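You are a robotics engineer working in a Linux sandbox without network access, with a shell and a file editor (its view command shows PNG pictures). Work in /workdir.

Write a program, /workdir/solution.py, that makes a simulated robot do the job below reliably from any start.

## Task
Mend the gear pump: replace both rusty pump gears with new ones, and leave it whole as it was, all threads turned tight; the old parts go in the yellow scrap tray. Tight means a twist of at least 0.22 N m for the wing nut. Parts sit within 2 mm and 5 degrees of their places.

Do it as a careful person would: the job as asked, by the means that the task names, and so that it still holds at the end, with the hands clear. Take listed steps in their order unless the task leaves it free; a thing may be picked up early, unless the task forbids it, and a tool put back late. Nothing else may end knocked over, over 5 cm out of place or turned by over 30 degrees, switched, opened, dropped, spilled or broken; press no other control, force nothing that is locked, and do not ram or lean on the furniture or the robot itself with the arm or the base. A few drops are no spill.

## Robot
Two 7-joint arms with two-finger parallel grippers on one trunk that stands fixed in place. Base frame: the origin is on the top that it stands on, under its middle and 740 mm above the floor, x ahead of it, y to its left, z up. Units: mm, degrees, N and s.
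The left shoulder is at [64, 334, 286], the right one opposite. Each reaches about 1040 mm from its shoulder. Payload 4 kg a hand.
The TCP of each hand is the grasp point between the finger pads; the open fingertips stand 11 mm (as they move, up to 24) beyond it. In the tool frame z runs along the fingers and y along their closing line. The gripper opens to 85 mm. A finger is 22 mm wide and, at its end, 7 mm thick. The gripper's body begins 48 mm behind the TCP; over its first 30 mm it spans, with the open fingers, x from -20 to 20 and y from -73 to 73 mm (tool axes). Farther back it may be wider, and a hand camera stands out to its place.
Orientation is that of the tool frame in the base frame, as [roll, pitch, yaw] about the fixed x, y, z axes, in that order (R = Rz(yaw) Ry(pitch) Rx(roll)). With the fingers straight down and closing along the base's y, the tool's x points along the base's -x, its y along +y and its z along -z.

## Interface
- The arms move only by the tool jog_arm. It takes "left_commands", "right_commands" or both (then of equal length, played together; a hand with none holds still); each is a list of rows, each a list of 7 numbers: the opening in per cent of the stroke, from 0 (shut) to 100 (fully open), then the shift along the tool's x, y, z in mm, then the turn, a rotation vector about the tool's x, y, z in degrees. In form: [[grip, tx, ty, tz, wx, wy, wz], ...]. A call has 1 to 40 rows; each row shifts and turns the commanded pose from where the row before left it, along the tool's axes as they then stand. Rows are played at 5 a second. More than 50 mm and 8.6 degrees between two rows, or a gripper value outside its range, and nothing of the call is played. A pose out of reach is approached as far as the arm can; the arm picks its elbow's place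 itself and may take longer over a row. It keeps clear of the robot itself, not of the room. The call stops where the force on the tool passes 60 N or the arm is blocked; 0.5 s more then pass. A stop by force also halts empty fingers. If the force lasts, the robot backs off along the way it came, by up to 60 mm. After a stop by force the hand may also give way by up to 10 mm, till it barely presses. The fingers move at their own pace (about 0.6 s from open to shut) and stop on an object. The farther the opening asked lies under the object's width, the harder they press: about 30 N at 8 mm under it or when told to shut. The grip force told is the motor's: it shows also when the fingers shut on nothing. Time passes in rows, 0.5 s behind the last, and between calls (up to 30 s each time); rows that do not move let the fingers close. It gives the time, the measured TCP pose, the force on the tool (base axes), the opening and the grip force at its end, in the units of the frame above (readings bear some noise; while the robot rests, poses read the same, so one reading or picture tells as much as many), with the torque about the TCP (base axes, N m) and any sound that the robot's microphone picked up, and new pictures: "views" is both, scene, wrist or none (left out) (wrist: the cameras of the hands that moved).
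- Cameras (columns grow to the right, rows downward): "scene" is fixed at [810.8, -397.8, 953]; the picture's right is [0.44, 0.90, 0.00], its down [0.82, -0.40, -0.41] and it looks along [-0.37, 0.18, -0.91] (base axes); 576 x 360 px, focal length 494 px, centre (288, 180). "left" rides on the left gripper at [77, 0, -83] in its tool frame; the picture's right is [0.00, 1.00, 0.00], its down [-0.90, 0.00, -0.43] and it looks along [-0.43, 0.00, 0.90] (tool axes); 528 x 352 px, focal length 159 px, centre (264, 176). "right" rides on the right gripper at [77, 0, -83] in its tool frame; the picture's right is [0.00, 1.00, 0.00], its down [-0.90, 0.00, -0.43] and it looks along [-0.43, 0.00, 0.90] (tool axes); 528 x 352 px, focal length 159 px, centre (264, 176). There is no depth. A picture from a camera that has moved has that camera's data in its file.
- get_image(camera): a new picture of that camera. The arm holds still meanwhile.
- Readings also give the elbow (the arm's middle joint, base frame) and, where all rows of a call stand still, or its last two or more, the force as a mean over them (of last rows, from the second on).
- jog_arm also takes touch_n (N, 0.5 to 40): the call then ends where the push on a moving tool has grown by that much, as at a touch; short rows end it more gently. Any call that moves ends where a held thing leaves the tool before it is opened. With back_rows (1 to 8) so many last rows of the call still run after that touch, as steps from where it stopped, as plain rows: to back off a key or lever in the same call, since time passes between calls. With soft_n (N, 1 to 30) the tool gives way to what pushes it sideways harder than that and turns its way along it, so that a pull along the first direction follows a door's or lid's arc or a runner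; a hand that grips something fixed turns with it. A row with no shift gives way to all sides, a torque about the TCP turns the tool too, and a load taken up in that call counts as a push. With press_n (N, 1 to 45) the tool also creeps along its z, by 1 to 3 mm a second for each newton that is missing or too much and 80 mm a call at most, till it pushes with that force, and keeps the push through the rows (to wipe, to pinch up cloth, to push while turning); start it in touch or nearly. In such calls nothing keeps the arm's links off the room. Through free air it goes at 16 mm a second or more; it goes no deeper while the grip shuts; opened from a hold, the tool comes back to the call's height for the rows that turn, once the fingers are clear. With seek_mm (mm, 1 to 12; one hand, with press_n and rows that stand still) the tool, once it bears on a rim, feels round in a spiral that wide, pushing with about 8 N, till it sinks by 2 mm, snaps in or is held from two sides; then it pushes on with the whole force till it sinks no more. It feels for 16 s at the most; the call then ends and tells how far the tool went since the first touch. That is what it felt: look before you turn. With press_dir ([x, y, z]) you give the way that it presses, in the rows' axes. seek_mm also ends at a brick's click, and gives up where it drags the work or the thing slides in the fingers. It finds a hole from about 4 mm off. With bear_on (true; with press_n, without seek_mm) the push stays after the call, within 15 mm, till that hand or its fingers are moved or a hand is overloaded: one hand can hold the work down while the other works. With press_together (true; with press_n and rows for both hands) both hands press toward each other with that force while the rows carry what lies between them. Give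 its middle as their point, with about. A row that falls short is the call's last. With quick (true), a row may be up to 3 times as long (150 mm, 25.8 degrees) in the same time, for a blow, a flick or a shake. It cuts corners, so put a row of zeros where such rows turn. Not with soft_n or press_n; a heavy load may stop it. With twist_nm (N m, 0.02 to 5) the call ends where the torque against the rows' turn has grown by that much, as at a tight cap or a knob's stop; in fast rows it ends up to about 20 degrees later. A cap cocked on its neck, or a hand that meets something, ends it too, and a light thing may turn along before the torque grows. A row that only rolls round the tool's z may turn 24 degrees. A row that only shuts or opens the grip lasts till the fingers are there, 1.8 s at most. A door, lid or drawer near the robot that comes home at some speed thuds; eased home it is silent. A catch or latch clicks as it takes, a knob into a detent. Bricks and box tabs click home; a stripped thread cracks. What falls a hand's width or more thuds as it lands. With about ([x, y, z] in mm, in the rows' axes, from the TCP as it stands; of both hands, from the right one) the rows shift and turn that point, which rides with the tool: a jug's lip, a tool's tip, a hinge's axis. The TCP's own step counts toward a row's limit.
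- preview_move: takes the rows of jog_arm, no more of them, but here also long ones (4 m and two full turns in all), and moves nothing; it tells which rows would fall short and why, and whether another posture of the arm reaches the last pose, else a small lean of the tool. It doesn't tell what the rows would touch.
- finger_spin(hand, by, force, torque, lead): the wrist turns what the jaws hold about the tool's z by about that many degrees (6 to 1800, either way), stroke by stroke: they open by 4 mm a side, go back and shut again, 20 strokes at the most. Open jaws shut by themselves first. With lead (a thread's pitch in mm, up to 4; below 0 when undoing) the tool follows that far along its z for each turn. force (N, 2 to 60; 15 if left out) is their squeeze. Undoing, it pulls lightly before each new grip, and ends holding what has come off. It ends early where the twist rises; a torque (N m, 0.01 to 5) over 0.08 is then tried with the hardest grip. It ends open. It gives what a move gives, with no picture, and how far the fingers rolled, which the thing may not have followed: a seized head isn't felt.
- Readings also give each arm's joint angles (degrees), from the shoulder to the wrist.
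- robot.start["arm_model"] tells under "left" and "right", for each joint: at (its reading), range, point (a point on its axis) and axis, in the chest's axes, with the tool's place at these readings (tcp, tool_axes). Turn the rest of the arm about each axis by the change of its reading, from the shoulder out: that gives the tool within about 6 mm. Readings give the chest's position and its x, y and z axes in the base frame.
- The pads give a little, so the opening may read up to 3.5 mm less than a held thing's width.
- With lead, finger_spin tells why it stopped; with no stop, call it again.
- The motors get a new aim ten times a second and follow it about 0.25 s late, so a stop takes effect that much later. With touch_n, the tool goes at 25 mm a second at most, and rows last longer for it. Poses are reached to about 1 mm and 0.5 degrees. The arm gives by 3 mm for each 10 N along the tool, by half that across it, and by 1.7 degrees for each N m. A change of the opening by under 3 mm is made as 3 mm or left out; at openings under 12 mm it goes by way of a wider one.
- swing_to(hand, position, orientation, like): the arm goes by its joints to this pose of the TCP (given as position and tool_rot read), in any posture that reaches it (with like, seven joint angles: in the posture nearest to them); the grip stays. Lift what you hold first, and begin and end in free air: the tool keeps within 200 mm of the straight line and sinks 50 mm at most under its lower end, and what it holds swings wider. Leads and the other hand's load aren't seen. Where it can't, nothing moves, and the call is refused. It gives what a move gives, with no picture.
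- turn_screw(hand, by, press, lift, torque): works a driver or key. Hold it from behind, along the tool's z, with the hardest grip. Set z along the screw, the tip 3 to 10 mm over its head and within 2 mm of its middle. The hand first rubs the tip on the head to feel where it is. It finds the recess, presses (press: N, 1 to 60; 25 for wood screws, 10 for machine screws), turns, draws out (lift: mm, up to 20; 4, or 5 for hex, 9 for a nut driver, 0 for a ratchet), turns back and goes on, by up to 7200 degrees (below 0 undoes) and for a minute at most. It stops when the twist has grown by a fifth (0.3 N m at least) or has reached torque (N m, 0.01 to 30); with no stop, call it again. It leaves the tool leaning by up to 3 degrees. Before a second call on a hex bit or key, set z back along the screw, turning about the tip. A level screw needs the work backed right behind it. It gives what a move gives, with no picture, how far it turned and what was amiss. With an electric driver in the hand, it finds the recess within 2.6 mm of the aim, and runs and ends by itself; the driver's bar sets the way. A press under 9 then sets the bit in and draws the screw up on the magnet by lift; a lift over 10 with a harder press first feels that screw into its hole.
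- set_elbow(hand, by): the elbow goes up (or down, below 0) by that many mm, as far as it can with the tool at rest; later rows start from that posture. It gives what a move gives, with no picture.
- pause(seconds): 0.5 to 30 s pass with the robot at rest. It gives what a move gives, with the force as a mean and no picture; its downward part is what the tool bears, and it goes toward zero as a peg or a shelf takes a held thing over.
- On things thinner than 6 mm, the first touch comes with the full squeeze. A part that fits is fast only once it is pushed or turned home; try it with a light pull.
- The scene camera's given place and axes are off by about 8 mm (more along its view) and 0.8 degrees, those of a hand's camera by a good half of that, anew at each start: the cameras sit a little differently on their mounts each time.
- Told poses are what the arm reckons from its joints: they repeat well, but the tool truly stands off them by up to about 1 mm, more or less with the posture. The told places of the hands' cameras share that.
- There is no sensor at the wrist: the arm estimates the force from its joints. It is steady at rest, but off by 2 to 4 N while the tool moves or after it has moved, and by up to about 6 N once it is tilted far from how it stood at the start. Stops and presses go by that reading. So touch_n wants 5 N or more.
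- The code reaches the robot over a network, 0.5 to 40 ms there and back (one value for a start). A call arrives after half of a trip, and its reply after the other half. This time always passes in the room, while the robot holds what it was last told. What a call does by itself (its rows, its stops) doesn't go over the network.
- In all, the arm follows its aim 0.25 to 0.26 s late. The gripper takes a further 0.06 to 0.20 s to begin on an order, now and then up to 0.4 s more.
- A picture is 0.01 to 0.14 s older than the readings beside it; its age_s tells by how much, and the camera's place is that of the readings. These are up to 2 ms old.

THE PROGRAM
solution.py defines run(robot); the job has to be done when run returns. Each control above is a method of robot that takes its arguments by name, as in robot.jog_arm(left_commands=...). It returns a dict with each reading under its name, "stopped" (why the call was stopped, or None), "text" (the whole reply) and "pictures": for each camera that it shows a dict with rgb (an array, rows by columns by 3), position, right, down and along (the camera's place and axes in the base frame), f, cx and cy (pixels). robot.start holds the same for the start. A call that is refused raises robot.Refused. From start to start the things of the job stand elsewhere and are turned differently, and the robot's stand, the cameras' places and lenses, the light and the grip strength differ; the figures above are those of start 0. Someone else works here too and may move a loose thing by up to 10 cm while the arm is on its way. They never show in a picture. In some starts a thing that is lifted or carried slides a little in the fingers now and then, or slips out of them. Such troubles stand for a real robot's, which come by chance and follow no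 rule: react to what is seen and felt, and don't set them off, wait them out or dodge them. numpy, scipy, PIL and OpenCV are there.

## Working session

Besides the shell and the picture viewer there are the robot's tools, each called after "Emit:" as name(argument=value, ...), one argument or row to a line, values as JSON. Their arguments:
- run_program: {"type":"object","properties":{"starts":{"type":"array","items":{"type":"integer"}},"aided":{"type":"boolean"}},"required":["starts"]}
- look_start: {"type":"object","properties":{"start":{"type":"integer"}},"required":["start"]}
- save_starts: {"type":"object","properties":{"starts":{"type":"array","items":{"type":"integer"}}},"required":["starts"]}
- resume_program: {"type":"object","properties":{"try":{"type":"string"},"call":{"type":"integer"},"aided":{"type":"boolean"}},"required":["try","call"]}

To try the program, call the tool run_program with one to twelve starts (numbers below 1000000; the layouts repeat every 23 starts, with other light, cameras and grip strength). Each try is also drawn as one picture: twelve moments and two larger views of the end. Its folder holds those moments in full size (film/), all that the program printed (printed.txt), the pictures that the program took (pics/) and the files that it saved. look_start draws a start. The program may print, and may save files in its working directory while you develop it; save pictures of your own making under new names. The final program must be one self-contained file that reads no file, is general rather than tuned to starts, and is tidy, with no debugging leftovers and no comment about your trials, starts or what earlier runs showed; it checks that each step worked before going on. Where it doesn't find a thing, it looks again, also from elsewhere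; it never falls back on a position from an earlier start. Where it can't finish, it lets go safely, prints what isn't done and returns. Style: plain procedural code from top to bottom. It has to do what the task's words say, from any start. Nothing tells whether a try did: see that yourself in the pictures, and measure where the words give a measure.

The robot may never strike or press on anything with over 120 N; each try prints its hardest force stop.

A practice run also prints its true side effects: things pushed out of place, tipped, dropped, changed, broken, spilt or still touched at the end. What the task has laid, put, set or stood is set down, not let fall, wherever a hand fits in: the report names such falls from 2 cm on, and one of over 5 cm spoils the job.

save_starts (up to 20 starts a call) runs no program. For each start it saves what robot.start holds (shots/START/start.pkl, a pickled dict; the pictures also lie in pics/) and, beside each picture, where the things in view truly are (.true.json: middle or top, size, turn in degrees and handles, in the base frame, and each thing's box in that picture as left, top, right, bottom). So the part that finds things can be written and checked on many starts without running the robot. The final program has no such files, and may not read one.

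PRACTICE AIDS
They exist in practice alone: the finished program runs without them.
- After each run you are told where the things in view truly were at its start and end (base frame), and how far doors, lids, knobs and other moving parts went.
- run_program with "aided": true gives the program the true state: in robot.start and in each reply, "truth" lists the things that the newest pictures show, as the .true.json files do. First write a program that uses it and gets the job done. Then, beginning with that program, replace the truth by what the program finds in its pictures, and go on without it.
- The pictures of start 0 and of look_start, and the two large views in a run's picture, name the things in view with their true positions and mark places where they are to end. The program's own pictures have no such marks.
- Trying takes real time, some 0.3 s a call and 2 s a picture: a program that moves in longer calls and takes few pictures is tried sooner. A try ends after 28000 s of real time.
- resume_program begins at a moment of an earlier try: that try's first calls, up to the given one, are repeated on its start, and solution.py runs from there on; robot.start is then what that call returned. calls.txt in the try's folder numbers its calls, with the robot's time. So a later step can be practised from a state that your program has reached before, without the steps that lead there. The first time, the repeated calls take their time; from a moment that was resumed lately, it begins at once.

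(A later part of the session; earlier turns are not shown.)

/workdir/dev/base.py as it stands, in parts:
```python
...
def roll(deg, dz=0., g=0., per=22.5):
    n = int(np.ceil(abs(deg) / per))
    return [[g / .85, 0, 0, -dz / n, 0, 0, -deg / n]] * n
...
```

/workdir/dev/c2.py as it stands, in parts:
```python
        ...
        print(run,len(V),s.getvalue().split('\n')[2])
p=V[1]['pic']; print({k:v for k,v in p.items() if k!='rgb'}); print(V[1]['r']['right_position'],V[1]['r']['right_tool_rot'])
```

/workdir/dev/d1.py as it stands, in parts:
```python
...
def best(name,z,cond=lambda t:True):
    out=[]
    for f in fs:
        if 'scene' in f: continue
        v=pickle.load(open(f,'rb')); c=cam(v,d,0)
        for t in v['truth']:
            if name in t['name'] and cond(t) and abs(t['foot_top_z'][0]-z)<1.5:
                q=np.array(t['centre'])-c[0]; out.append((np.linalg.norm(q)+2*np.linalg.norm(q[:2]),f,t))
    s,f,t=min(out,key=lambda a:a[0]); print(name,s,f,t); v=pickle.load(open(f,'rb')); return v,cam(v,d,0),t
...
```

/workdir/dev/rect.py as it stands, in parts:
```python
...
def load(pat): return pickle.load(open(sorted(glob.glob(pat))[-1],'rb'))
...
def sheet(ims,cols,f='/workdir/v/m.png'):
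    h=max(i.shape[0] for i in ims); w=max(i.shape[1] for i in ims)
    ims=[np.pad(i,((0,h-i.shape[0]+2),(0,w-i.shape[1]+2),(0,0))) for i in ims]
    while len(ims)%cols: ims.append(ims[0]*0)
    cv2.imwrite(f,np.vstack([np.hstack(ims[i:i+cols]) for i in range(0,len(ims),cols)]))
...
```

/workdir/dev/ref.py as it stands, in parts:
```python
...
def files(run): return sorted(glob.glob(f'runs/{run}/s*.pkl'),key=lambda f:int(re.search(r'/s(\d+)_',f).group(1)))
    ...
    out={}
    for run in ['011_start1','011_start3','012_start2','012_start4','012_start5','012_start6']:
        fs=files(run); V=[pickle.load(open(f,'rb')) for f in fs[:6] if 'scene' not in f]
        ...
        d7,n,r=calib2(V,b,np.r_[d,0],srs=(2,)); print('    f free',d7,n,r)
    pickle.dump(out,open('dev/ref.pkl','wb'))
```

View /workdir/v/m.png

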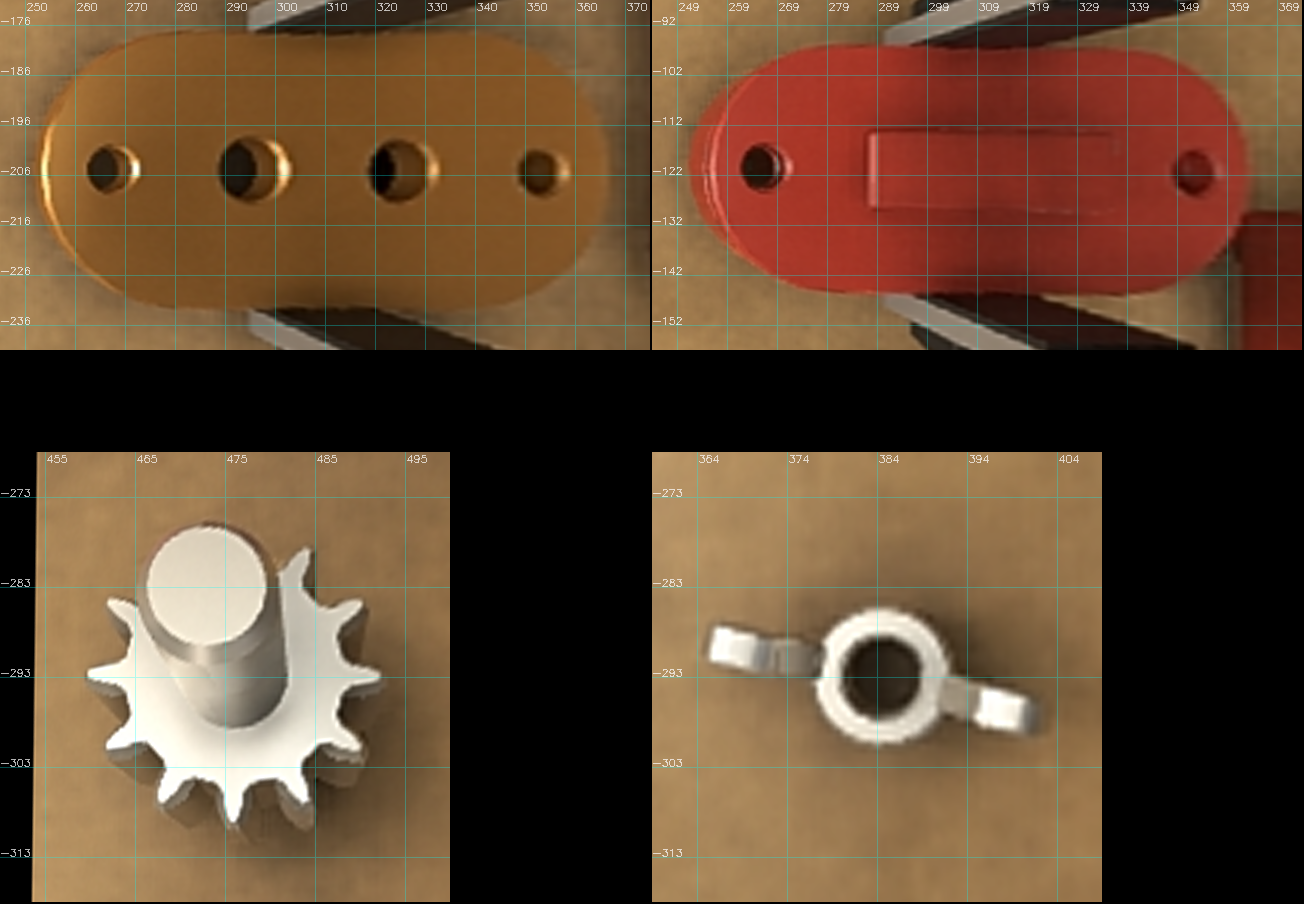

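```bash
cd /workdir; cat > dev/eng.py <<'EOF'
import numpy as np, cv2
from scipy.spatial.transform import Rotation
from scipy.optimize import least_squares, minimize
from scipy import ndimage

def circle(r, x=0., n=40):
    a = np.linspace(0, 2 * np.pi, n, endpoint=False)
    return np.c_[x + r * np.cos(a), r * np.sin(a)]

def oblong(length, width, r=0., x=0., y=0.):
    a = np.radians(np.linspace(0, 90, 8 if r else 1))
    quarters = [np.c_[sx * (length / 2 - r) + r * np.cos(a + k * np.pi / 2), sy * (width / 2 - r) + r * np.sin(a + k * np.pi / 2)]
                for k, (sx, sy) in enumerate([(1, 1), (-1, 1), (-1, -1), (1, -1)])]
    return np.vstack(quarters) + [x, y]

def edge(outline, z, gap, foot=False):
    ring = np.vstack([outline, outline[:1]])
    run = np.r_[0, np.cumsum(np.linalg.norm(np.diff(ring, axis=0), axis=1))]
    n = int(run[-1] / gap)
    s = (np.arange(n) + .5) * run[-1] / n
    at = lambda t: np.c_[np.interp(t, run, ring[:, 0], period=run[-1]), np.interp(t, run, ring[:, 1], period=run[-1])]
    along = at(s + .4) - at(s - .4)
    return np.c_[at(s), np.full(n, z), along / np.linalg.norm(along, axis=1)[:, None], np.full(n, foot)]

def prepare(pic, c=.04):
    rgb = cv2.resize(pic['rgb'], None, fx=2, fy=2, interpolation=cv2.INTER_CUBIC).astype(np.float32)
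    level = np.log(cv2.GaussianBlur(rgb, (0, 0), 1.) + 40)
    gx, gy = cv2.Sobel(level, -1, 1, 0) / 4, cv2.Sobel(level, -1, 0, 1) / 4
    size = np.sqrt((gx * gx + gy * gy).mean(2)) + 1e-6
    field = np.dstack([(gx * gx - gy * gy).mean(2), 2 * (gx * gy).mean(2)]) / (size * (size + c))[..., None]
    return dict(pic, field=field)

def mount(view, d):
    M = np.array([view['right'], view['down'], view['along']]).T
    view['eye'] = view['position'] + M @ d[:3]; view['axes'] = M @ Rotation.from_rotvec(d[3:6], degrees=True).as_matrix()
    return view

def project(view, points):
    q = (points - view['eye']) @ view['axes']
    return q[..., :2] / np.maximum(q[..., 2:], 1) * view['f'] + [view['cx'] - .5, view['cy'] - .5]

def placed(model, poses):
    turn = np.exp(1j * np.radians(poses[:, 3:4]))
    xy = (model[:, 0] + 1j * model[:, 1]) * turn + poses[:, :1] + 1j * poses[:, 1:2]
    way = (model[:, 3] + 1j * model[:, 4]) * turn
    return np.dstack([xy.real, xy.imag, model[:, 2] + poses[:, 2:3]]), np.dstack([way.real, way.imag, 0 * way.real])

def score(view, model, poses, smooth=False):
    points, ways = placed(model, np.atleast_2d(poses))
    uv = project(view, points)
    way = project(view, points + ways) - uv
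    way = (way[..., 0] + 1j * way[..., 1]) ** 2
    way /= np.abs(way) + 1e-9
    at = (2 * uv + .5)
    if smooth: f = np.dstack([ndimage.map_coordinates(view['field'][..., k], [at[..., 1], at[..., 0]], order=1) for k in (0, 1)])
    else: f = cv2.remap(view['field'], at.astype(np.float32), None, cv2.INTER_LINEAR)
    sight = view['eye'] - points
    seen = (model[:, 5] == 0) | (sight[..., 0] * ways[..., 1] - sight[..., 1] * ways[..., 0] > 0)
    return (-(f[..., 0] * way.real + f[..., 1] * way.imag) * seen).sum(1) / seen.sum(1)

def draw(view, model, pose, box=None, k=4):
    pts, ways = placed(model, np.array([pose], float)); uv = project(view, pts)[0]
    sight = view['eye'] - pts; seen = ((model[:, 5] == 0) | (sight[..., 0] * ways[..., 1] - sight[..., 1] * ways[..., 0] > 0))[0]
    lo = np.clip(uv.min(0) - 12, 0, [500, 330]).astype(int); hi = np.clip(uv.max(0) + 12, lo + 10, [528, 352]).astype(int)
    if box: k = box / max(hi - lo)
    im = cv2.resize(view['rgb'][lo[1]:hi[1], lo[0]:hi[0], ::-1], None, fx=k, fy=k, interpolation=cv2.INTER_CUBIC)
    for u in uv[seen]:
        q = np.round((u - lo + .5) * k - .5).astype(int)
        if 0 <= q[0] < im.shape[1] and 0 <= q[1] < im.shape[0]: cv2.circle(im, tuple(map(int, q)), 1, (255, 255, 0), -1)
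    return im
EOF
cat > dev/d2.py <<'EOF'
import sys; sys.path.insert(0,'dev')
import pickle,re
from ref import files
from rect import sheet
from eng import *
np.set_printoptions(precision=2,suppress=True,linewidth=200)
ref=pickle.load(open('dev/ref.pkl','rb'))
def base(L,W,h): return np.vstack([edge(oblong(L,W),h,3),edge(oblong(L,W),0,3,True)])
ims=[]
for run in ['011_start3','012_start2','012_start4']:
    V=[pickle.load(open(f,'rb')) for f in files(run)[:7] if 'scene' not in f]
    P=[t for t in V[0]['truth'] if 'body' in t['name']][0]['centre']
    V=[mount(prepare(v['pic'],.15),ref[run]) for v in V]
    for h0 in (8,12):
        f=lambda p:-np.mean([score(v,base(*p[3:]),[p[0],p[1],12,p[2]],True)[0] for v in V])
        r=minimize(f,[P[0],P[1],0,150,104,h0],method='Powell'); print(run,r.x,r.fun)
    f=lambda p:-np.mean([score(v,edge(oblong(p[3],p[4]),0,6),[p[0],p[1],12,p[2]],True)[0] for v in V])
    r2=minimize(f,[P[0],-195,0,680,300],method='Powell'); print('   board',r2.x,r2.fun)
    p=r.x; ims+=[draw(v,base(*p[3:]),[p[0],p[1],12,p[2]],box=440) for v in V[1:4]]
sheet(ims,3)
EOF
python dev/d2.py
```

```text
011_start3 [ 525.11 -182.93   -0.18  149.41  104.25   15.27] -0.2947259189475496
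011_start3 [ 525.05 -182.94   -0.12  149.32  104.18   15.23] -0.29541712103050694
   board [ 525.24 -195.05   -0.15  679.19  297.62] -0.14599531728067863
012_start2 [ 475.23 -182.09    0.03  150.4   104.6    14.32] -0.2635889496322888
012_start2 [ 475.26 -182.09    0.03  150.33  104.67   14.29] -0.2635306377049292
   board [ 475.79 -193.57    0.02  678.25  297.26] -0.15451667386264706
012_start4 [ 475.61 -183.11   -0.11  150.74  104.83    8.52] -0.23602628952613505
012_start4 [ 476.31 -183.41   -0.24  149.48  104.41   15.72] -0.28206645383585877
   board [ 475.79 -195.47   -0.07  678.27  298.63] -0.19381469559597206
```

View /workdir/v/m.png

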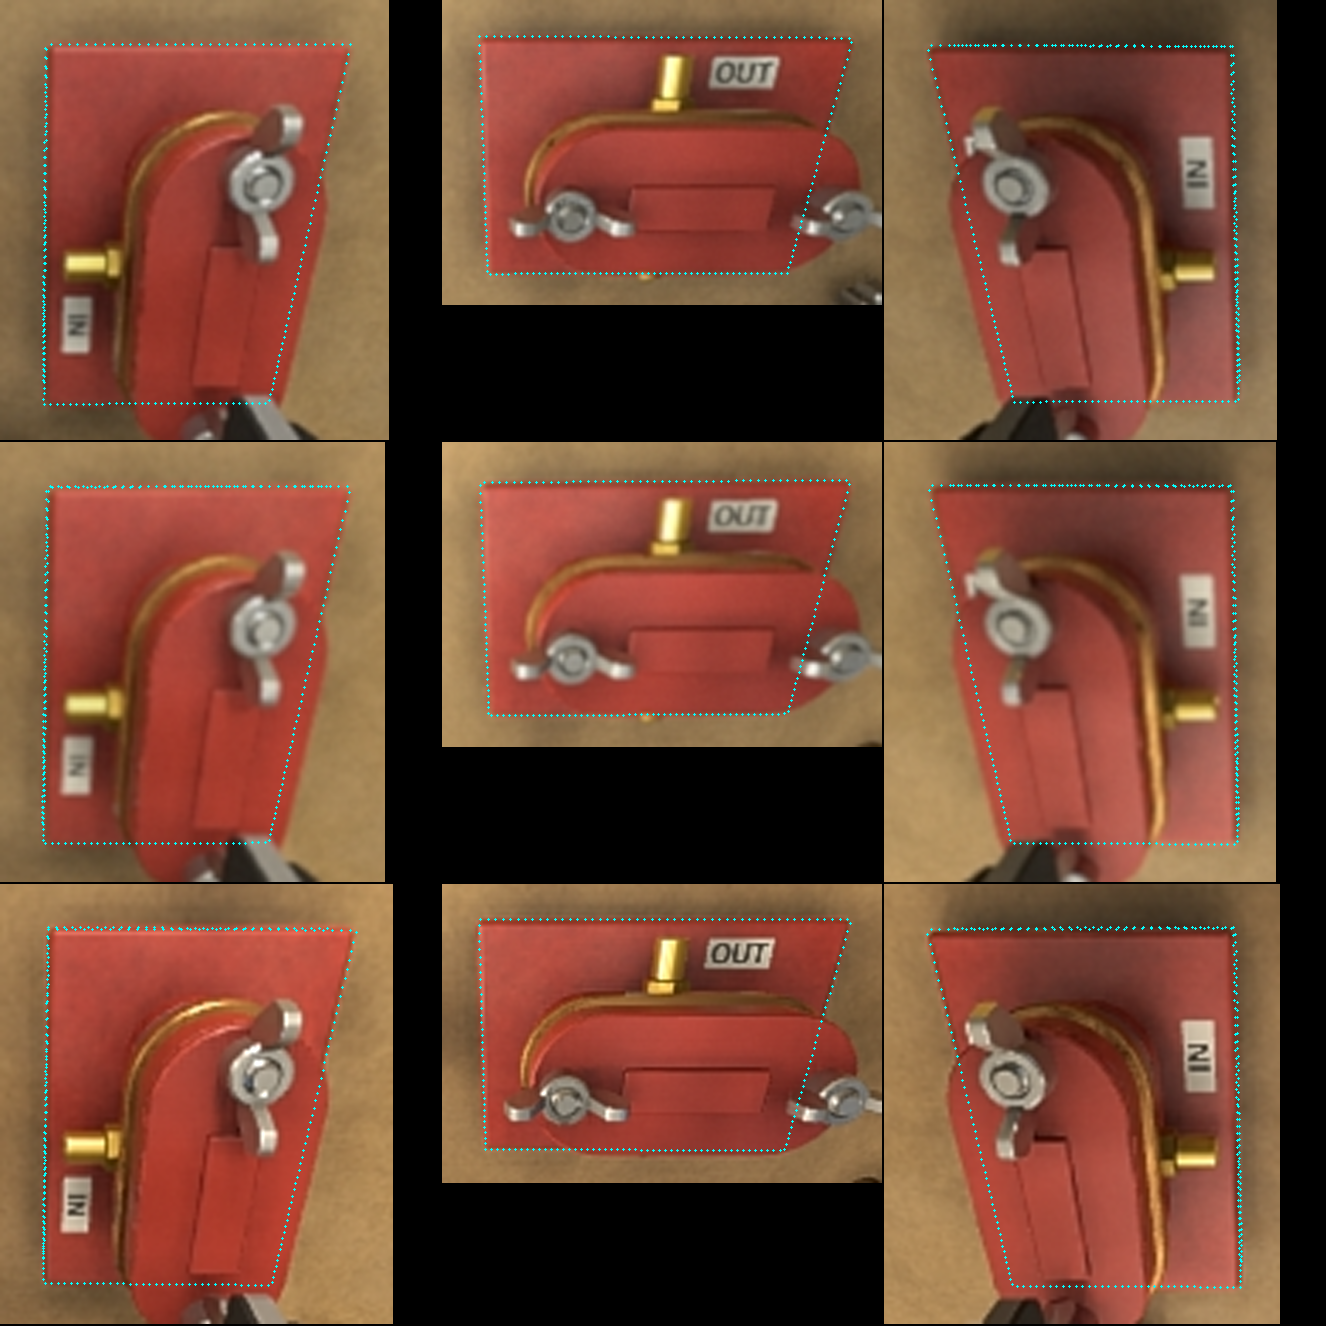

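```bash
cd /workdir; cat > dev/d3.py <<'EOF'
import sys; sys.path.insert(0,'dev')
import pickle,re
from ref import files
from rect import sheet
from eng import *
np.set_printoptions(precision=2,suppress=True,linewidth=200)
ref=pickle.load(open('dev/ref.pkl','rb'))
def teeth(root,tip,w0,w1):
    t=np.array([[np.sqrt(root**2-w0**2),-w0],[tip,-w1],[tip,w1],[np.sqrt(root**2-w0**2),w0]]); z=t[:,0]+1j*t[:,1]
    z=np.concatenate([z*np.exp(1j*np.pi/6*k) for k in range(12)]); return np.c_[z.real,z.imag]
import eng
def edgen(outline,z,n,foot=False):
    L=np.linalg.norm(np.diff(np.vstack([outline,outline[:1]]),axis=0),axis=1).sum(); return edge(outline,z,L/(n+.5),foot)
models={
 'new':(lambda p:np.vstack([edgen(teeth(*p[:4]),p[4],192),edgen(circle(p[5]),p[6],36)]),[11.8,17,1.8,.6,29,5.3,49],12),
 'wing':(lambda p:np.vstack([edgen(circle(p[0]),p[1],48),edgen(circle(p[2]),p[1],28)]+[edgen(oblong(p[3],p[4],x=s*p[5]),p[6],20) for s in(-1,1)]),[7.6,10,4.5,7,4,13.5,21],12),
 'plate':(lambda p:np.vstack([edgen(oblong(p[0],p[1],p[1]/2),p[2],150),edgen(oblong(p[0],p[1],p[1]/2),0,150,True)]+[edgen(circle(p[3],s*43),p[2],24) for s in(-1,1)]+[edgen(circle(p[4],s*15),p[2],30) for s in(-1,1)]),[114,56,7.5,4.8,6.5],22),
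 'cover':(lambda p:np.vstack([edgen(oblong(p[0],p[1],p[1]/2),p[2],150),edgen(oblong(p[0],p[1],p[1]/2),0,150,True)]+[edgen(circle(p[3],s*43),p[4],24) for s in(-1,1)]),[108,50,17,4.6,17.5],22)}
ims=[]
for run in ['012_start2','012_start4']:
    A=[(f,pickle.load(open(f,'rb'))) for f in files(run) if re.search('hover|pre|after|cal|over|low',f)]
    for name,(mk,p0,z) in models.items():
        groups={}
        for f,v in A:
            for t in v['truth']:
                if name in t['name'] and abs(t['foot_top_z'][0]-z)<1.5:
                    w=mount(dict(v['pic']),ref[run]); uv=project(w,np.array(t['centre'])); dist=np.linalg.norm(w['eye']-t['centre'])
                    if 30<uv[1]<175 and 40<uv[0]<490 and dist<260: groups.setdefault((round(t['centre'][0]/4),round(t['centre'][1]/4),round(t['yaw']/4)),[]).append((dist,f,v,t))
        g=sorted(max(groups.values(),key=len),key=lambda a:a[0])[:8]; t=g[0][3]
        V=[mount(prepare(a[2]['pic'],.15),ref[run]) for a in g]
        fn=lambda p:-np.mean([score(v,mk(p[3:]),[p[0],p[1],z,p[2]],True)[0] for v in V])
        x0=np.r_[t['centre'][:2],t['yaw'],p0]
        r=minimize(lambda q:fn(x0+q),x0*0,method='Nelder-Mead',options=dict(initial_simplex=np.vstack([x0*0,np.eye(len(x0))*.6]),maxfev=1500,xatol=.02)); p=x0+r.x
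        print(run,name,len(V),t['centre'],t['yaw'],p,r.fun)
        ims+=[draw(v,mk(p[3:]),[p[0],p[1],z,p[2]],box=330) for v in (V[0],V[-1])]
sheet(ims,4)
EOF
time python dev/d3.py
```

```text
012_start2 new 8 [418.0, -287.0, 37.0] 46.0 [ 418.19 -286.39   46.39   12.46   16.06    2.02    0.61   29.31    4.7    49.56] -0.3997364689006
012_start2 wing 8 [345.0, -323.0, 23.0] 163.0 [ 345.14 -322.16  163.02    7.67   10.36    3.79    5.71    4.4    13.91   21.06] -0.4628779702463123
012_start2 plate 3 [310.0, -206.0, 26.0] 0.0 [ 310.25 -204.35    0.13  113.43   54.49    6.59    3.88    5.95] -0.4315809347387913
012_start2 cover 3 [311.0, -121.0, 33.0] 0.0 [ 310.25 -120.24    0.06  107.64   49.23   16.83    4.2    17.41] -0.39243819275635916
012_start4 new 8 [475.0, -293.0, 37.0] 0.0 [ 475.98 -292.8    -0.48   12.33   16.2     1.85    0.41   28.91    4.74   49.09] -0.39259328983180747
012_start4 wing 8 [384.0, -293.0, 23.0] 167.0 [ 384.04 -293.07  166.85    7.71    9.69    4.11    6.26    3.62   13.97   20.64] -0.523452233077302
012_start4 plate 1 [310.0, -205.0, 26.0] 0.0 [ 310.59 -205.47    0.04  113.08   55.87    6.44    3.97    5.97] -0.43904796914018546
012_start4 cover 3 [309.0, -121.0, 33.0] -1.0 [ 310.04 -120.74   -0.55  108.     49.68   16.7     4.26   16.86] -0.4414642356079614
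real	0m12.227s
user	0m12.141s
sys	0m0.288s
```

View /workdir/v/m.png

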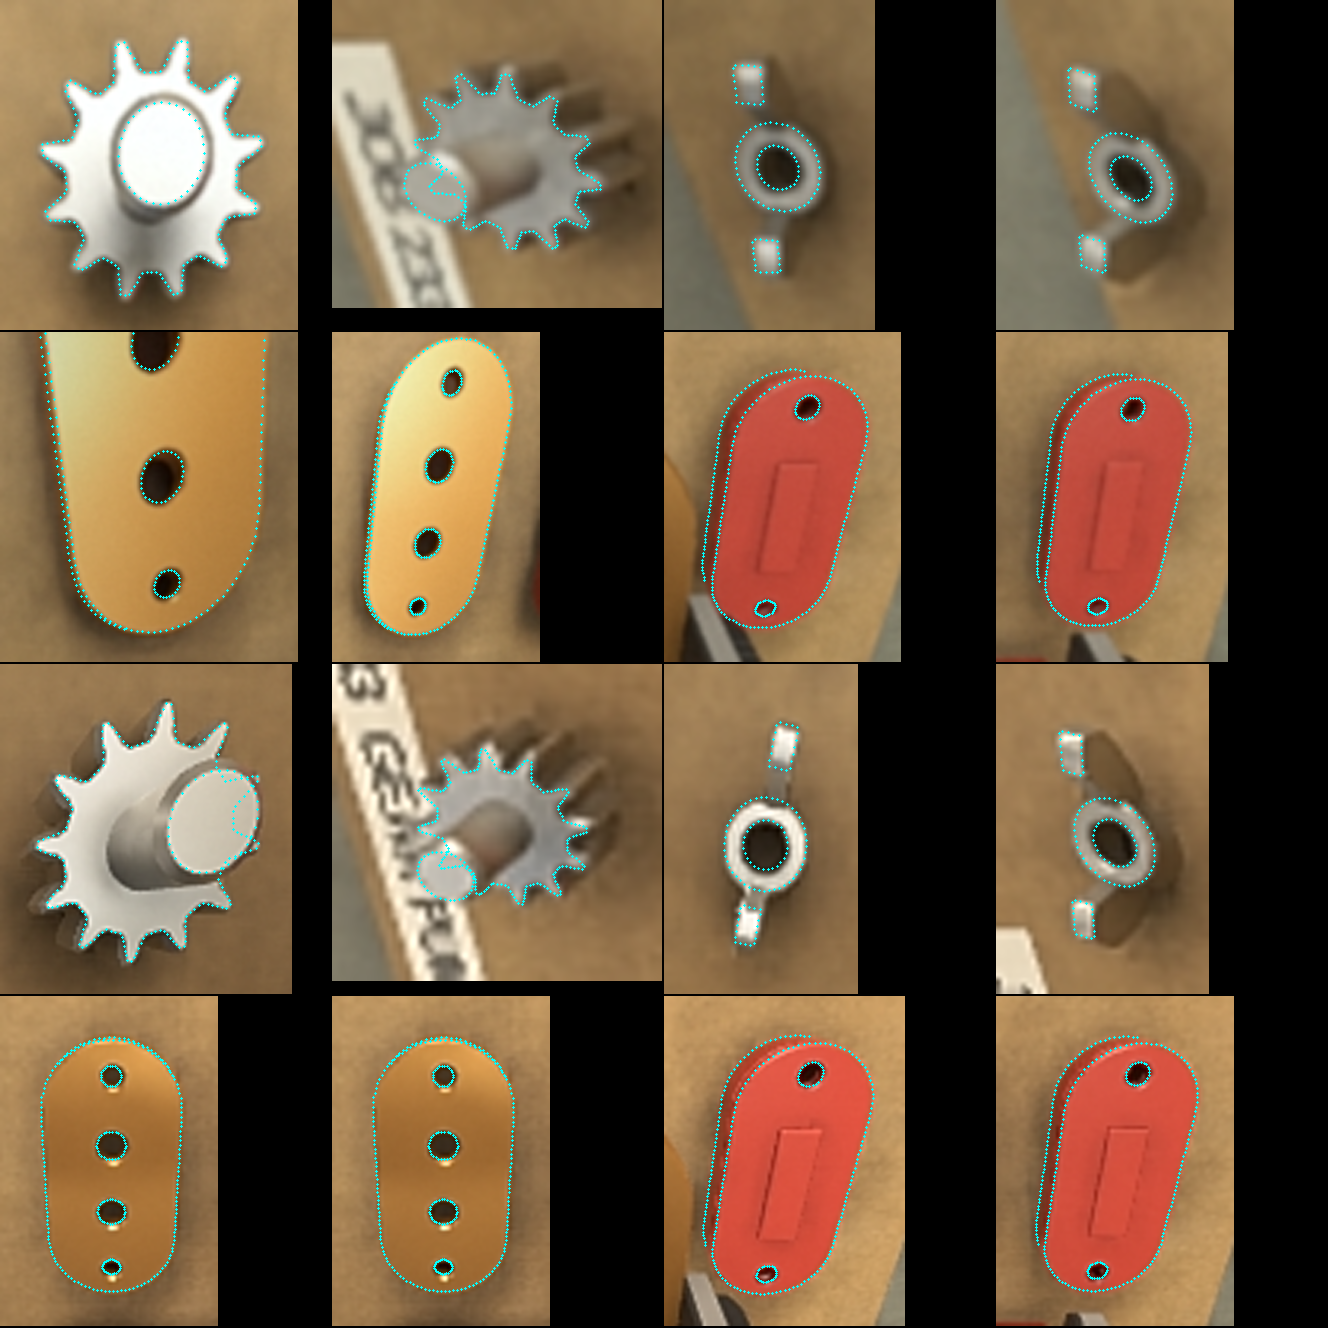

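```bash
cd /workdir
cat > dev/vis.py <<'EOF'
import cv2
import numpy as np
from scipy.optimize import least_squares, minimize
from scipy.spatial.transform import Rotation

TOP = 12.
STUD = 43.
MOUNT = np.zeros(6)

def circle(radius, x=0.):
    return x + radius * np.exp(2j * np.pi * np.arange(40) / 40)


def oblong(length, width, radius=0., x=0.):
    arc = radius * np.exp(.5j * np.pi * np.linspace(0, 1, 8))
    corner = length / 2 - radius + 1j * (width / 2 - radius)
    corners = (corner, -corner.conjugate(), -corner, corner.conjugate())
    return x + np.concatenate([c + arc * 1j ** k for k, c in enumerate(corners)])


def teeth():
    tooth = np.array([12.25 - 1.95j, 16.2 - .5j, 16.2 + .5j, 12.25 + 1.95j])
    return np.concatenate([tooth * np.exp(1j * np.pi * k / 6) for k in range(12)])


def edge(outline, z, count, foot=False):
    """Points along a level outline: rows of place, height, direction, and whether it shows only from the side."""
    run = np.r_[0, np.cumsum(np.abs(np.roll(outline, -1) - outline))]
    at = (np.arange(count) + .5) * run[-1] / count
    before, here, after = (np.interp(at + d, run[:-1], outline, period=run[-1]) for d in (-.4, 0, .4))
    return np.c_[here, np.full(count, z), (after - before) / np.abs(after - before), np.full(count, foot)]


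def slab(outline, height, count):
    return np.vstack([edge(outline, height, count), edge(outline, 0, count, True)])


GEAR = np.vstack([edge(teeth(), 29, 132), edge(circle(4.75), 49, 26)])
NUT = np.vstack([edge(circle(7.7), 10, 40), edge(circle(4), 10, 22)] + [edge(oblong(6, 4, x=x), 20.8, 16) for x in (-14, 14)])
PLATE = np.vstack([slab(oblong(113.3, 55.4, 27.7), 6.7, 100)] + [edge(circle(r, x), 6.7, 20) for r, x in ((4, -43), (6, -15), (6, 15), (4, 43))])
COVER = np.vstack([slab(oblong(107.8, 49.5, 24.7), 16.8, 100)] + [edge(circle(4.2, x), 17, 20) for x in (-43, 43)])
BASE = slab(oblong(150, 104.3), 15, 170)
WHOLE = np.vstack([BASE] + [edge(circle(7.7, x), 84, 30) for x in (-STUD, STUD)])
BOARD = edge(oblong(679, 298), 0, 300)


def aimed(view, mount):
    """The view with its camera's place and axes corrected for how it sits on its mount."""
    axes = np.array([view['right'], view['down'], view['along']]).T
    return dict(view, eye=view['position'] + axes @ mount[:3], axes=axes @ Rotation.from_rotvec(mount[3:], degrees=True).as_matrix())

C0=.08
def prepared(picture):
    """Adds the edge field: at each half pixel an edge's strength (0 to 1) and twice its angle."""
    rgb = cv2.resize(picture['rgb'], None, fx=2, fy=2, interpolation=cv2.INTER_CUBIC).astype(np.float32)
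    level = np.log(cv2.GaussianBlur(rgb, (0, 0), 1.) + 40)
    gx, gy = cv2.Sobel(level, -1, 1, 0) / 4, cv2.Sobel(level, -1, 0, 1) / 4
    size = np.sqrt((gx * gx + gy * gy).mean(2)) + 1e-6
    field = np.dstack([(gy * gy - gx * gx).mean(2), -2 * (gx * gy).mean(2)]) / (size * (size + C0))[..., None]
    return aimed(dict(picture, field=field), MOUNT)


def project(view, xy, z):
    """Pixels (column + i row) of the points at xy (x + i y) and height z."""
    x, y, z = xy.real - view['eye'][0], xy.imag - view['eye'][1], z - view['eye'][2]
    u, v, w = (x * a[0] + y * a[1] + z * a[2] for a in view['axes'].T)
    return (u + 1j * v) * (view['f'] / np.maximum(w, 1)) + complex(view['cx'] - .5, view['cy'] - .5)


def sample(image, pixels):
    return cv2.remap(image, pixels.real.astype(np.float32), pixels.imag.astype(np.float32), cv2.INTER_LINEAR)


def placed(model, poses):
    turn = np.exp(1j * np.radians(poses[:, 3:]))
    return model[:, 0] * turn + poses[:, :1] + 1j * poses[:, 1:2], model[:, 1].real + poses[:, 2:3], model[:, 2] * turn


def score(view, model, poses):
    """How well the picture's edges follow the model at each pose (x, y, height of its foot, yaw)."""
    poses = np.atleast_2d(poses)
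    if len(poses) > 400:
        return np.concatenate([score(view, model, poses[k:k + 400]) for k in range(0, len(poses), 400)])
    xy, z, way = placed(model, poses)
    pixels = project(view, xy, z)
    slope = (project(view, xy + way, z) - pixels) ** 2
    field = sample(view['field'], 2 * pixels + .5 + .5j)
    fit = (field[..., 0] * slope.real + field[..., 1] * slope.imag) / (np.abs(slope) + 1e-9)
    seen = (model[:, 3] == 0) | (((complex(*view['eye'][:2]) - xy) / way).imag < 0)
    return (fit * seen).sum(1) / seen.sum(1)


def grid(spans, steps):
    axes = [np.arange(-(span // step), span // step + 1) * step for span, step in zip(spans, steps)]
    return np.stack(np.meshgrid(*axes, indexing='ij'), -1).reshape(-1, len(axes))


def match(view, model, guess, reach, turn=0., rise=0., step=1.5):
    """The best pose of the model within reach (mm), rise (mm) and turn (degrees) of the guess, and its score."""
    steps = step * np.array([1, 1, 1.5, 70 / np.abs(model[:, 0]).max()])
    spans = np.array([reach, reach, rise, turn])
    poses = guess + grid(spans, steps)
    best = poses[np.argsort(-score(view, model[::2], poses))[:6]]
    around = grid(spans > 0, [1] * 4) * steps
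    for share in (.6, .4, .25, .15, .08, .04):
        poses = (best[:, None] + share * around).reshape(-1, 4)
        marks = score(view, model, poses)
        best = poses[marks.reshape(len(best), -1).argmax(1) + np.arange(len(best)) * len(around)]
    return poses[marks.argmax()], marks.max()


def calibrate(views, pump):
    """Finds how the hand camera sits on its mount, from views of the whole pump from several sides."""
    fits = [match(view, WHOLE, pump, 16, 2, 16, 2.5)[0] for view in views]
    seen = [project(view, *placed(WHOLE, fit[None])[:2]) for view, fit in zip(views, fits)]
    stands = lambda v: np.array([[v[6], v[7], TOP, v[8]]])
    misses = lambda v: np.concatenate([(project(aimed(view, v[:6]), *placed(WHOLE, stands(v))[:2]) - pixels).view(float).ravel()
                                       for view, pixels in zip(views, seen)] + [v[3:6] * 3])
    rough = least_squares(misses, np.r_[MOUNT, pump[[0, 1, 3]]], loss='soft_l1').x
    unit = np.array([1, 1, 1, .3, .3, .3, 1, 1, .5])
    lack = lambda d: -np.mean([score(aimed(view, (rough + d * unit)[:6]), WHOLE, stands(rough + d * unit)) for view in views])
    slope = lambda d: np.array([lack(d + e) - lack(d - e) for e in .15 * np.eye(9)]) / .3
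    best = minimize(lack, np.zeros(9), jac=slope, method='BFGS', options={'maxiter': 60})
    found = rough + best.x * unit
    return found[:6], stands(found)[0], -best.fun, rough
EOF
cat > dev/tv.py <<'EOF'
import sys; sys.path.insert(0,'/workdir/dev')
import pickle,re,glob,time
from rect import sheet
import vis
from vis import *
np.set_printoptions(precision=2,suppress=True,linewidth=200)
def files(run): return sorted(glob.glob(f'/workdir/runs/{run}/s*.pkl'),key=lambda f:int(re.search(r'/s(\d+)_',f).group(1)))
def ld(f): return pickle.load(open(f,'rb'))
RUNS=['011_start1','011_start3','012_start2','012_start4','012_start5','012_start6']
def draw(view, model, pose, box=330, pad=12):
    xy,z,way = placed(model, np.array([pose], float)); uv = project(view, xy,z)[0]; uv=np.c_[uv.real,uv.imag]
    seen = ((model[:, 3] == 0) | (((complex(*view['eye'][:2]) - xy) / way).imag < 0))[0]
    lo = np.clip(uv.min(0) - pad, 0, [500, 330]).astype(int); hi = np.clip(uv.max(0) + pad, lo + 10, [528, 352]).astype(int)
    k = box / max(hi - lo)
    im = cv2.resize(view['rgb'][lo[1]:hi[1], lo[0]:hi[0], ::-1], None, fx=k, fy=k, interpolation=cv2.INTER_CUBIC)
    for u in uv[seen]:
        q = np.round((u - lo + .5) * k - .5).astype(int)
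        if 0 <= q[0] < im.shape[1] and 0 <= q[1] < im.shape[0]: cv2.circle(im, tuple(map(int, q)), 1, (255, 255, 0), -1)
    return im
def axis_err(d1,d2,depths=(30,60,110,140)):
    a=np.radians(25.5); M=np.array([[0,1,0],[-np.cos(a),0,-np.sin(a)],[-np.sin(a),0,np.cos(a)]]).T; C=np.array([77.4,0,-82.2]); out=[]
    c=[(C+M@d[:3],M@Rotation.from_rotvec(d[3:],degrees=True).as_matrix()) for d in(d1,d2)]
    for z in depths:
        r=c[1][1]@(c[0][1].T@(np.array([0,0,z])-c[0][0])); out.append((c[1][0]+r*(z-c[1][0][2])/r[2])[:2])
    return np.array(out).T
EOF
cat > dev/c3.py <<'EOF'
from tv import *
ref=ld('/workdir/dev/ref.pkl'); out={}
for run in RUNS:
    V=[ld(f) for f in files(run)[:7] if re.search('cal|nut|survey',f)]
    P=[t for t in V[0]['truth'] if 'body' in t['name']][0]['centre']
    V=[prepared(v['pic']) for v in V]; t=time.time()
    d,p,s,rough=calibrate(V,np.array([P[0]+3,P[1]-4,12,.5])); out[run]=d
    print(run,len(V),'rough',rough,'\n   d',d,'pump',p,'%.3f %.1fs'%(s,time.time()-t),'ref',ref[run],'\n   axis err',*axis_err(ref[run],d))
pickle.dump(out,open('/workdir/dev/cal.pkl','wb'))
EOF
cd dev; python c3.py
```

```text
011_start1 5 rough [   1.34   -0.82   12.4    -0.24   -0.03    0.03  475.23 -183.2    -0.35] 
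   d [ 1.3  -0.73 12.39 -0.27 -0.04  0.02] pump [ 475.18 -183.5    12.     -0.34] 0.376 1.0s ref [ 0.96 -0.26 12.48 -0.21  0.03 -0.08] 
   axis err [0.39 0.35 0.29 0.26] [0.15 0.14 0.12 0.11]
011_start3 6 rough [   3.16    2.04    1.03   -0.09   -0.3     0.93  524.92 -183.29   -0.96] 
   d [ 1.34  2.38  0.92 -0.06  0.22  0.78] pump [ 524.97 -183.08   12.     -0.7 ] 0.431 1.0s ref [ 1.04  2.07  1.08 -0.16  0.43  0.27] 
   axis err [-0.09 -0.01  0.1   0.16] [-0.36 -0.34 -0.31 -0.3 ]
012_start2 6 rough [   0.15    0.94   -1.19    0.06   -0.12    0.34  474.88 -181.98   -0.06] 
   d [ 0.06  0.99 -1.17  0.06 -0.13  0.35] pump [ 474.99 -182.18   12.     -0.05] 0.410 1.0s ref [ 0.45  1.23 -0.68  0.17 -0.12  0.27] 
   axis err [-0.11 -0.09 -0.12 -0.15] [-0.44 -0.43 -0.41 -0.4 ]
012_start4 5 rough [   0.65   -6.22    1.24   -0.06   -0.31   -0.02  475.66 -182.91   -0.21] 
   d [ 0.66 -6.18  2.    0.04 -0.38  0.13] pump [ 475.89 -182.83   12.     -0.01] 0.418 1.0s ref [ 2.31 -4.7   2.21  0.28 -0.76 -0.07] 
   axis err [1.07 0.92 0.69 0.56] [-0.87 -0.64 -0.27 -0.05]
012_start5 6 rough [   3.86   -5.01    0.5    -0.21   -0.06    0.12  474.71 -183.14   -0.45] 
   d [ 3.26 -3.54  1.4   0.23  0.07  0.14] pump [ 474.43 -183.24   12.     -0.48] 0.404 1.3s ref [ 1.58 -4.28  0.39 -0.2   0.57 -0.18] 
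   axis err [0.6  0.64 0.83 0.99] [ 0.41  0.24 -0.04 -0.2 ]
012_start6 6 rough [   0.75   -3.23   -9.94   -0.18   -0.06   -0.07  524.94 -182.92   -0.38] 
   d [ 0.55 -2.57 -9.37 -0.04 -0.11  0.23] pump [ 525.2  -183.31   12.     -0.57] 0.390 1.1s ref [-0.44 -2.42 -8.9  -0.07  0.27 -0.27] 
   axis err [0.21 0.27 0.35 0.39] [-0.17 -0.23 -0.35 -0.41]
```

```bash
cd /workdir/dev; cat > c4.py <<'EOF'
from tv import *
import json
cal=ld('cal.pkl')
s=ld('../shots/0/start.pkl'); print([k for k in s]); am=s['arm_model']['right']; print(str(am)[:700])
print({(tuple(ld(f'../shots/{i}/start.pkl')['chest position']),tuple(np.round(ld(f'../shots/{i}/start.pkl')['left_tool_rot']))) for i in range(23)})
print(np.array([np.r_[ld(f'../shots/{i}/start.pkl')['left_position'],ld(f'../shots/{i}/start.pkl')['right_position']] for i in range(23)]).T.round())
stats={}
for run in RUNS:
    k=run[-1]; T=json.load(open(glob.glob(f'../shots/{k}/pics/*scene*.true.json')[0])); T=T if isinstance(T,list) else T.get('things',T)
    fs=files(run); print(run,[t['centre'][:2] for t in T if 'new' in t['name'] or 'yellow' in t['name']],[t['centre'][:2] for t in ld(fs[0])['truth'] if 'new' in t['name'] or 'yellow' in t['name']])
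    for f in fs[:8 if k=='5' else 200]:
        if not re.search('hover|cal|after|pre',f): continue
        v=ld(f); w=aimed(v['pic'],cal[run]); b=[t for t in v['truth'] if 'board' in t['name']][0]['centre']
        g=grid([330,140],[10,10]); px=project(w,(b[0]+g[:,0]+1j*(b[1]+g[:,1]))[None],12.)[0]; px=px[(px.real>0)&(px.real<527)&(px.imag>0)&(px.imag<190)]
        ch=lambda px:(lambda c:np.c_[c[:,0]-c[:,1],c[:,1]-c[:,2],c[:,1]])(np.log(sample(w['rgb'],px[None])[0].astype(float)+4))
        m=np.median(ch(px),0); stats.setdefault('board abs',[]).append(m[None]); stats.setdefault('board',[]).append(ch(px)-m)
        def add(n,xy,z):
            p=project(w,np.atleast_1d(xy)[None],z)[0]; p=p[(p.real>0)&(p.real<527)&(p.imag>0)&(p.imag<180)]
            if len(p): stats.setdefault(n,[]).append(np.median(ch(p)-m,0)[None])
        add('table',b[0]+np.arange(-100,100,20)+1j*(b[1]-162),0.)
        for t in v['truth']:
            c=complex(*t.get('centre',[0,0])[:2]); n=t['name']; z=t.get('foot_top_z',[0])[0]
            if ('new' in n and z<13) or 'rusty' in n: add(n,c+circle(10),z+29.)
            if 'wing' in n and z<13: add(n,c+circle(6),z+10.)
            if 'plate' in n and z<30: add(n,c+circle(24),z+8.)
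            if 'cover' in n: add(n,c+circle(20),z+18.)
            if 'yellow' in n: add(n,c+circle(45),16.)
            if 'body' in n: add(n,c+oblong(140,94),28.)
for n,a in stats.items():
    a=np.vstack(a); print(n.ljust(18),len(a),*np.percentile(a,[2,15,50,85,98],axis=0).T)
EOF
python c4.py
```

```text
['stopped', 'text', 't', 'left_position', 'left_tool_rot', 'left_ft_force', 'left_ft_torque', 'left_opening', 'left_gripper_force', 'left_joint angles', 'left_elbow', 'right_position', 'right_tool_rot', 'right_ft_force', 'right_ft_torque', 'right_opening', 'right_gripper_force', 'right_joint angles', 'right_elbow', 'chest position', 'chest axes', 'pictures', 'arm_model']
{'at': [15.6, 20.09, 52.8, 83.98, -15.96, 83.8, -142.77], 'range': [[-175.0, 175.0], [-126.0, 126.0], [-175.0, 175.0], [2.0, 145.0], [-175.0, 175.0], [-117.0, 117.0], [-175.0, 175.0]], 'point': [[60.0, -330.0, -128.3], [61.4, -335.2, 0.0], [132.8, -321.9, 197.6], [205.9, -297.4, 393.4], [374.5, -417.8, 369.2], [458.5, -481.4, 357.7], [458.5, -481.2, 190.3]], 'axis': [[0.0, 0.0, 1.0], [-0.269, 0.9631, 0.0], [-0.3309, -0.0924, -0.9391], [0.5579, 0.7835, -0.2736], [-0.7917, 0.6013, 0.108], [0.6049, 0.7963, -0.0002], [0.0001, 0.0002, 1.0]], 'slides': [False, False, False, False, False, False, False], 'tcp': [458.5, -481.3, 48.2], 'tool_axes': [[-1.0, -0.0001, 0.0001], [-0.0001, 1.0, -0.0002], [-
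{((0.0, 0.0, 285.8), (np.float64(180.0), np.float64(0.0), np.float64(-180.0))), ((-0.0, 0.0, 285.7), (np.float64(-180.0), np.float64(0.0), np.float64(180.0))), ((0.1, -0.0, 285.9), (np.float64(-180.0), np.float64(0.0), np.float64(180.0))), ((-0.0, -0.2, 285.9), (np.float64(180.0), np.float64(0.0), np.float64(-180.0))), ((-0.1, 0.1, 285.9), (np.float64(180.0), np.float64(0.0), np.float64(-180.0))), ((-0.1, -0.0, 285.8), (np.float64(-180.0), np.float64(0.0), np.float64(180.0))), ((0.0, -0.0, 285.9), (np.float64(-180.0), np.float64(0.0), np.float64(-180.0))), ((0.0, -0.0, 285.9), (np.float64(-180.0), np.float64(0.0), np.float64(180.0))), ((-0.0, 0.1, 285.8), (np.float64(180.0), np.float64(0.0), np.float64(-180.0))), ((-0.0, -0.1, 286.0), (np.float64(-180.0), np.float64(0.0), np.float64(-180.0))), ((0.0, 0.0, 285.7), (np.float64(180.0), np.float64(0.0), np.float64(-180.0))), ((-0.0, -0.0, 285.8), (np.float64(-180.0), np.float64(0.0), np.float64(-180.0))), ((0.0, -0.2, 285.9), (np.float64(-180.0), np.float64(0.0), np.float64(-180.0))), ((0.1, 0.0, 285.7), (np.float64(-180.0), np.float64(0.0), np.float64(180.0))), ((0.0, -0.1, 285.7), (np.float64(-180.0), np.float64(0.0), np.float64(-180.0))), ((0.1, -0.2, 285.8), (np.float64(180.0), np.float64(0.0), np.float64(180.0))), ((0.1, 0.0, 286.0), (np.float64(-180.0), np.float64(0.0), np.float64(-180.0))), ((0.0, 0.0, 285.7), (np.float64(180.0), np.float64(0.0), np.float64(180.0))), ((-0.1, 0.1, 285.7), (np.float64(-180.0), np.float64(0.0), np.float64(180.0))), ((-0.0, -0.1, 285.9), (np.float64(-180.0), np.float64(0.0), np.float64(180.0))), ((0.1, -0.1, 285.9), (np.float64(180.0), np.float64(0.0), np.float64(180.0)))}
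[[ 460.  458.  543.  458.  460.  459.  460.  459.  543.  458.  456.  543.  460.  459.  458.  460.  459.  543.  459.  458.  543.  459.  543.]
 [  -3.   43.  -12.   47.   10.  -16.   -6.  -21.   -5.   43.   62.  -16.  -27.  -18.   41.   10.   35.  -11.   24.   42.    1.    4.   24.]
 [ 384.  385.  325.  388.  394.  363.  394.  394.  327.  382.  369.  322.  384.  368.  371.  392.  392.  333.  394.  383.  324.  395.  326.]
 [ 458.  449.  490.  486.  447.  363.  438.  429.  396.  425.  514.  360.  410.  452.  424.  353.  329.  428.  464.  477.  470.  489.  360.]
 [-481. -449. -451. -376. -441. -283. -468. -458. -422. -461. -478. -286. -474. -454. -341. -295. -320. -394. -408. -509. -391. -547. -286.]
 [ 334.  291.  307.  297.  355.  333.  300.  380.  316.  351.  310.  338.  386.  357.  319.  379.  390.  326.  382.  332.  342.  298.  390.]]
011_start1 [[346.0, -179.0], [510.0, -329.0]] [[346.0, -179.0], [510.0, -329.0], [690.0, -140.0]]
011_start3 [[629.0, -322.0], [646.0, -257.0], [740.0, -140.0]] [[629.0, -322.0], [646.0, -257.0], [740.0, -140.0]]
012_start2 [[597.0, -318.0], [418.0, -287.0], [690.0, -140.0]] [[597.0, -318.0], [418.0, -287.0], [690.0, -140.0]]
012_start4 [[345.0, -181.0], [715.0, -335.0]] [[345.0, -181.0], [715.0, -335.0], [690.0, -140.0]]
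012_start5 [[565.0, -268.0], [605.0, -337.0], [690.0, -140.0]] [[565.0, -268.0], [605.0, -337.0], [690.0, -140.0]]
012_start6 [[607.0, -343.0], [796.0, -280.0]] [[607.0, -343.0], [796.0, -280.0], [701.0, -134.0]]
board abs          144 [0.19 0.2  0.23 0.26 0.27] [0.35 0.38 0.41 0.43 0.45] [4.49 4.73 4.86 4.96 5.03]
board              88199 [-0.19 -0.02  0.    0.19  0.75] [-0.29 -0.16  0.    0.04  1.23] [-0.96 -0.41  0.    0.16  0.54]
table              106 [-0.23 -0.2  -0.19 -0.17 -0.12] [-0.26 -0.25 -0.23 -0.21 -0.16] [-0.16 -0.11 -0.04  0.07  0.35]
new pump gear      71 [-0.24 -0.21 -0.2  -0.18 -0.17] [-0.36 -0.34 -0.31 -0.29 -0.25] [-0.11 -0.03  0.18  0.39  0.78]
red pump cover     83 [0.47 0.51 0.72 0.79 0.82] [-0.24 -0.22 -0.17 -0.13 -0.12] [-0.88 -0.79 -0.59 -0.22 -0.16]
red pump body      105 [0.44 0.53 0.58 0.63 0.68] [-0.25 -0.23 -0.22 -0.19 -0.17] [-0.72 -0.46 -0.4  -0.33 -0.11]
yellow scrap tray  28 [0.03 0.04 0.05 0.06 0.08] [0.69 0.85 1.1  1.25 1.39] [-0.34 -0.02  0.1   0.21  0.26]
wing nut           106 [-0.23 -0.21 -0.19 -0.17 -0.14] [-0.38 -0.33 -0.31 -0.28 -0.24] [-0.17  0.01  0.24  0.43  0.76]
rusty pump gear    51 [-0.14  0.15  0.23  0.25  0.26] [-0.25 -0.05 -0.01  0.28  0.35] [-0.88 -0.82 -0.63 -0.43 -0.16]
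bronze wear plate  36 [-0.21 -0.19 -0.08  0.16  0.18] [-0.2  -0.05  0.09  0.29  0.31] [-0.45 -0.38  0.56  0.65  0.69]
```

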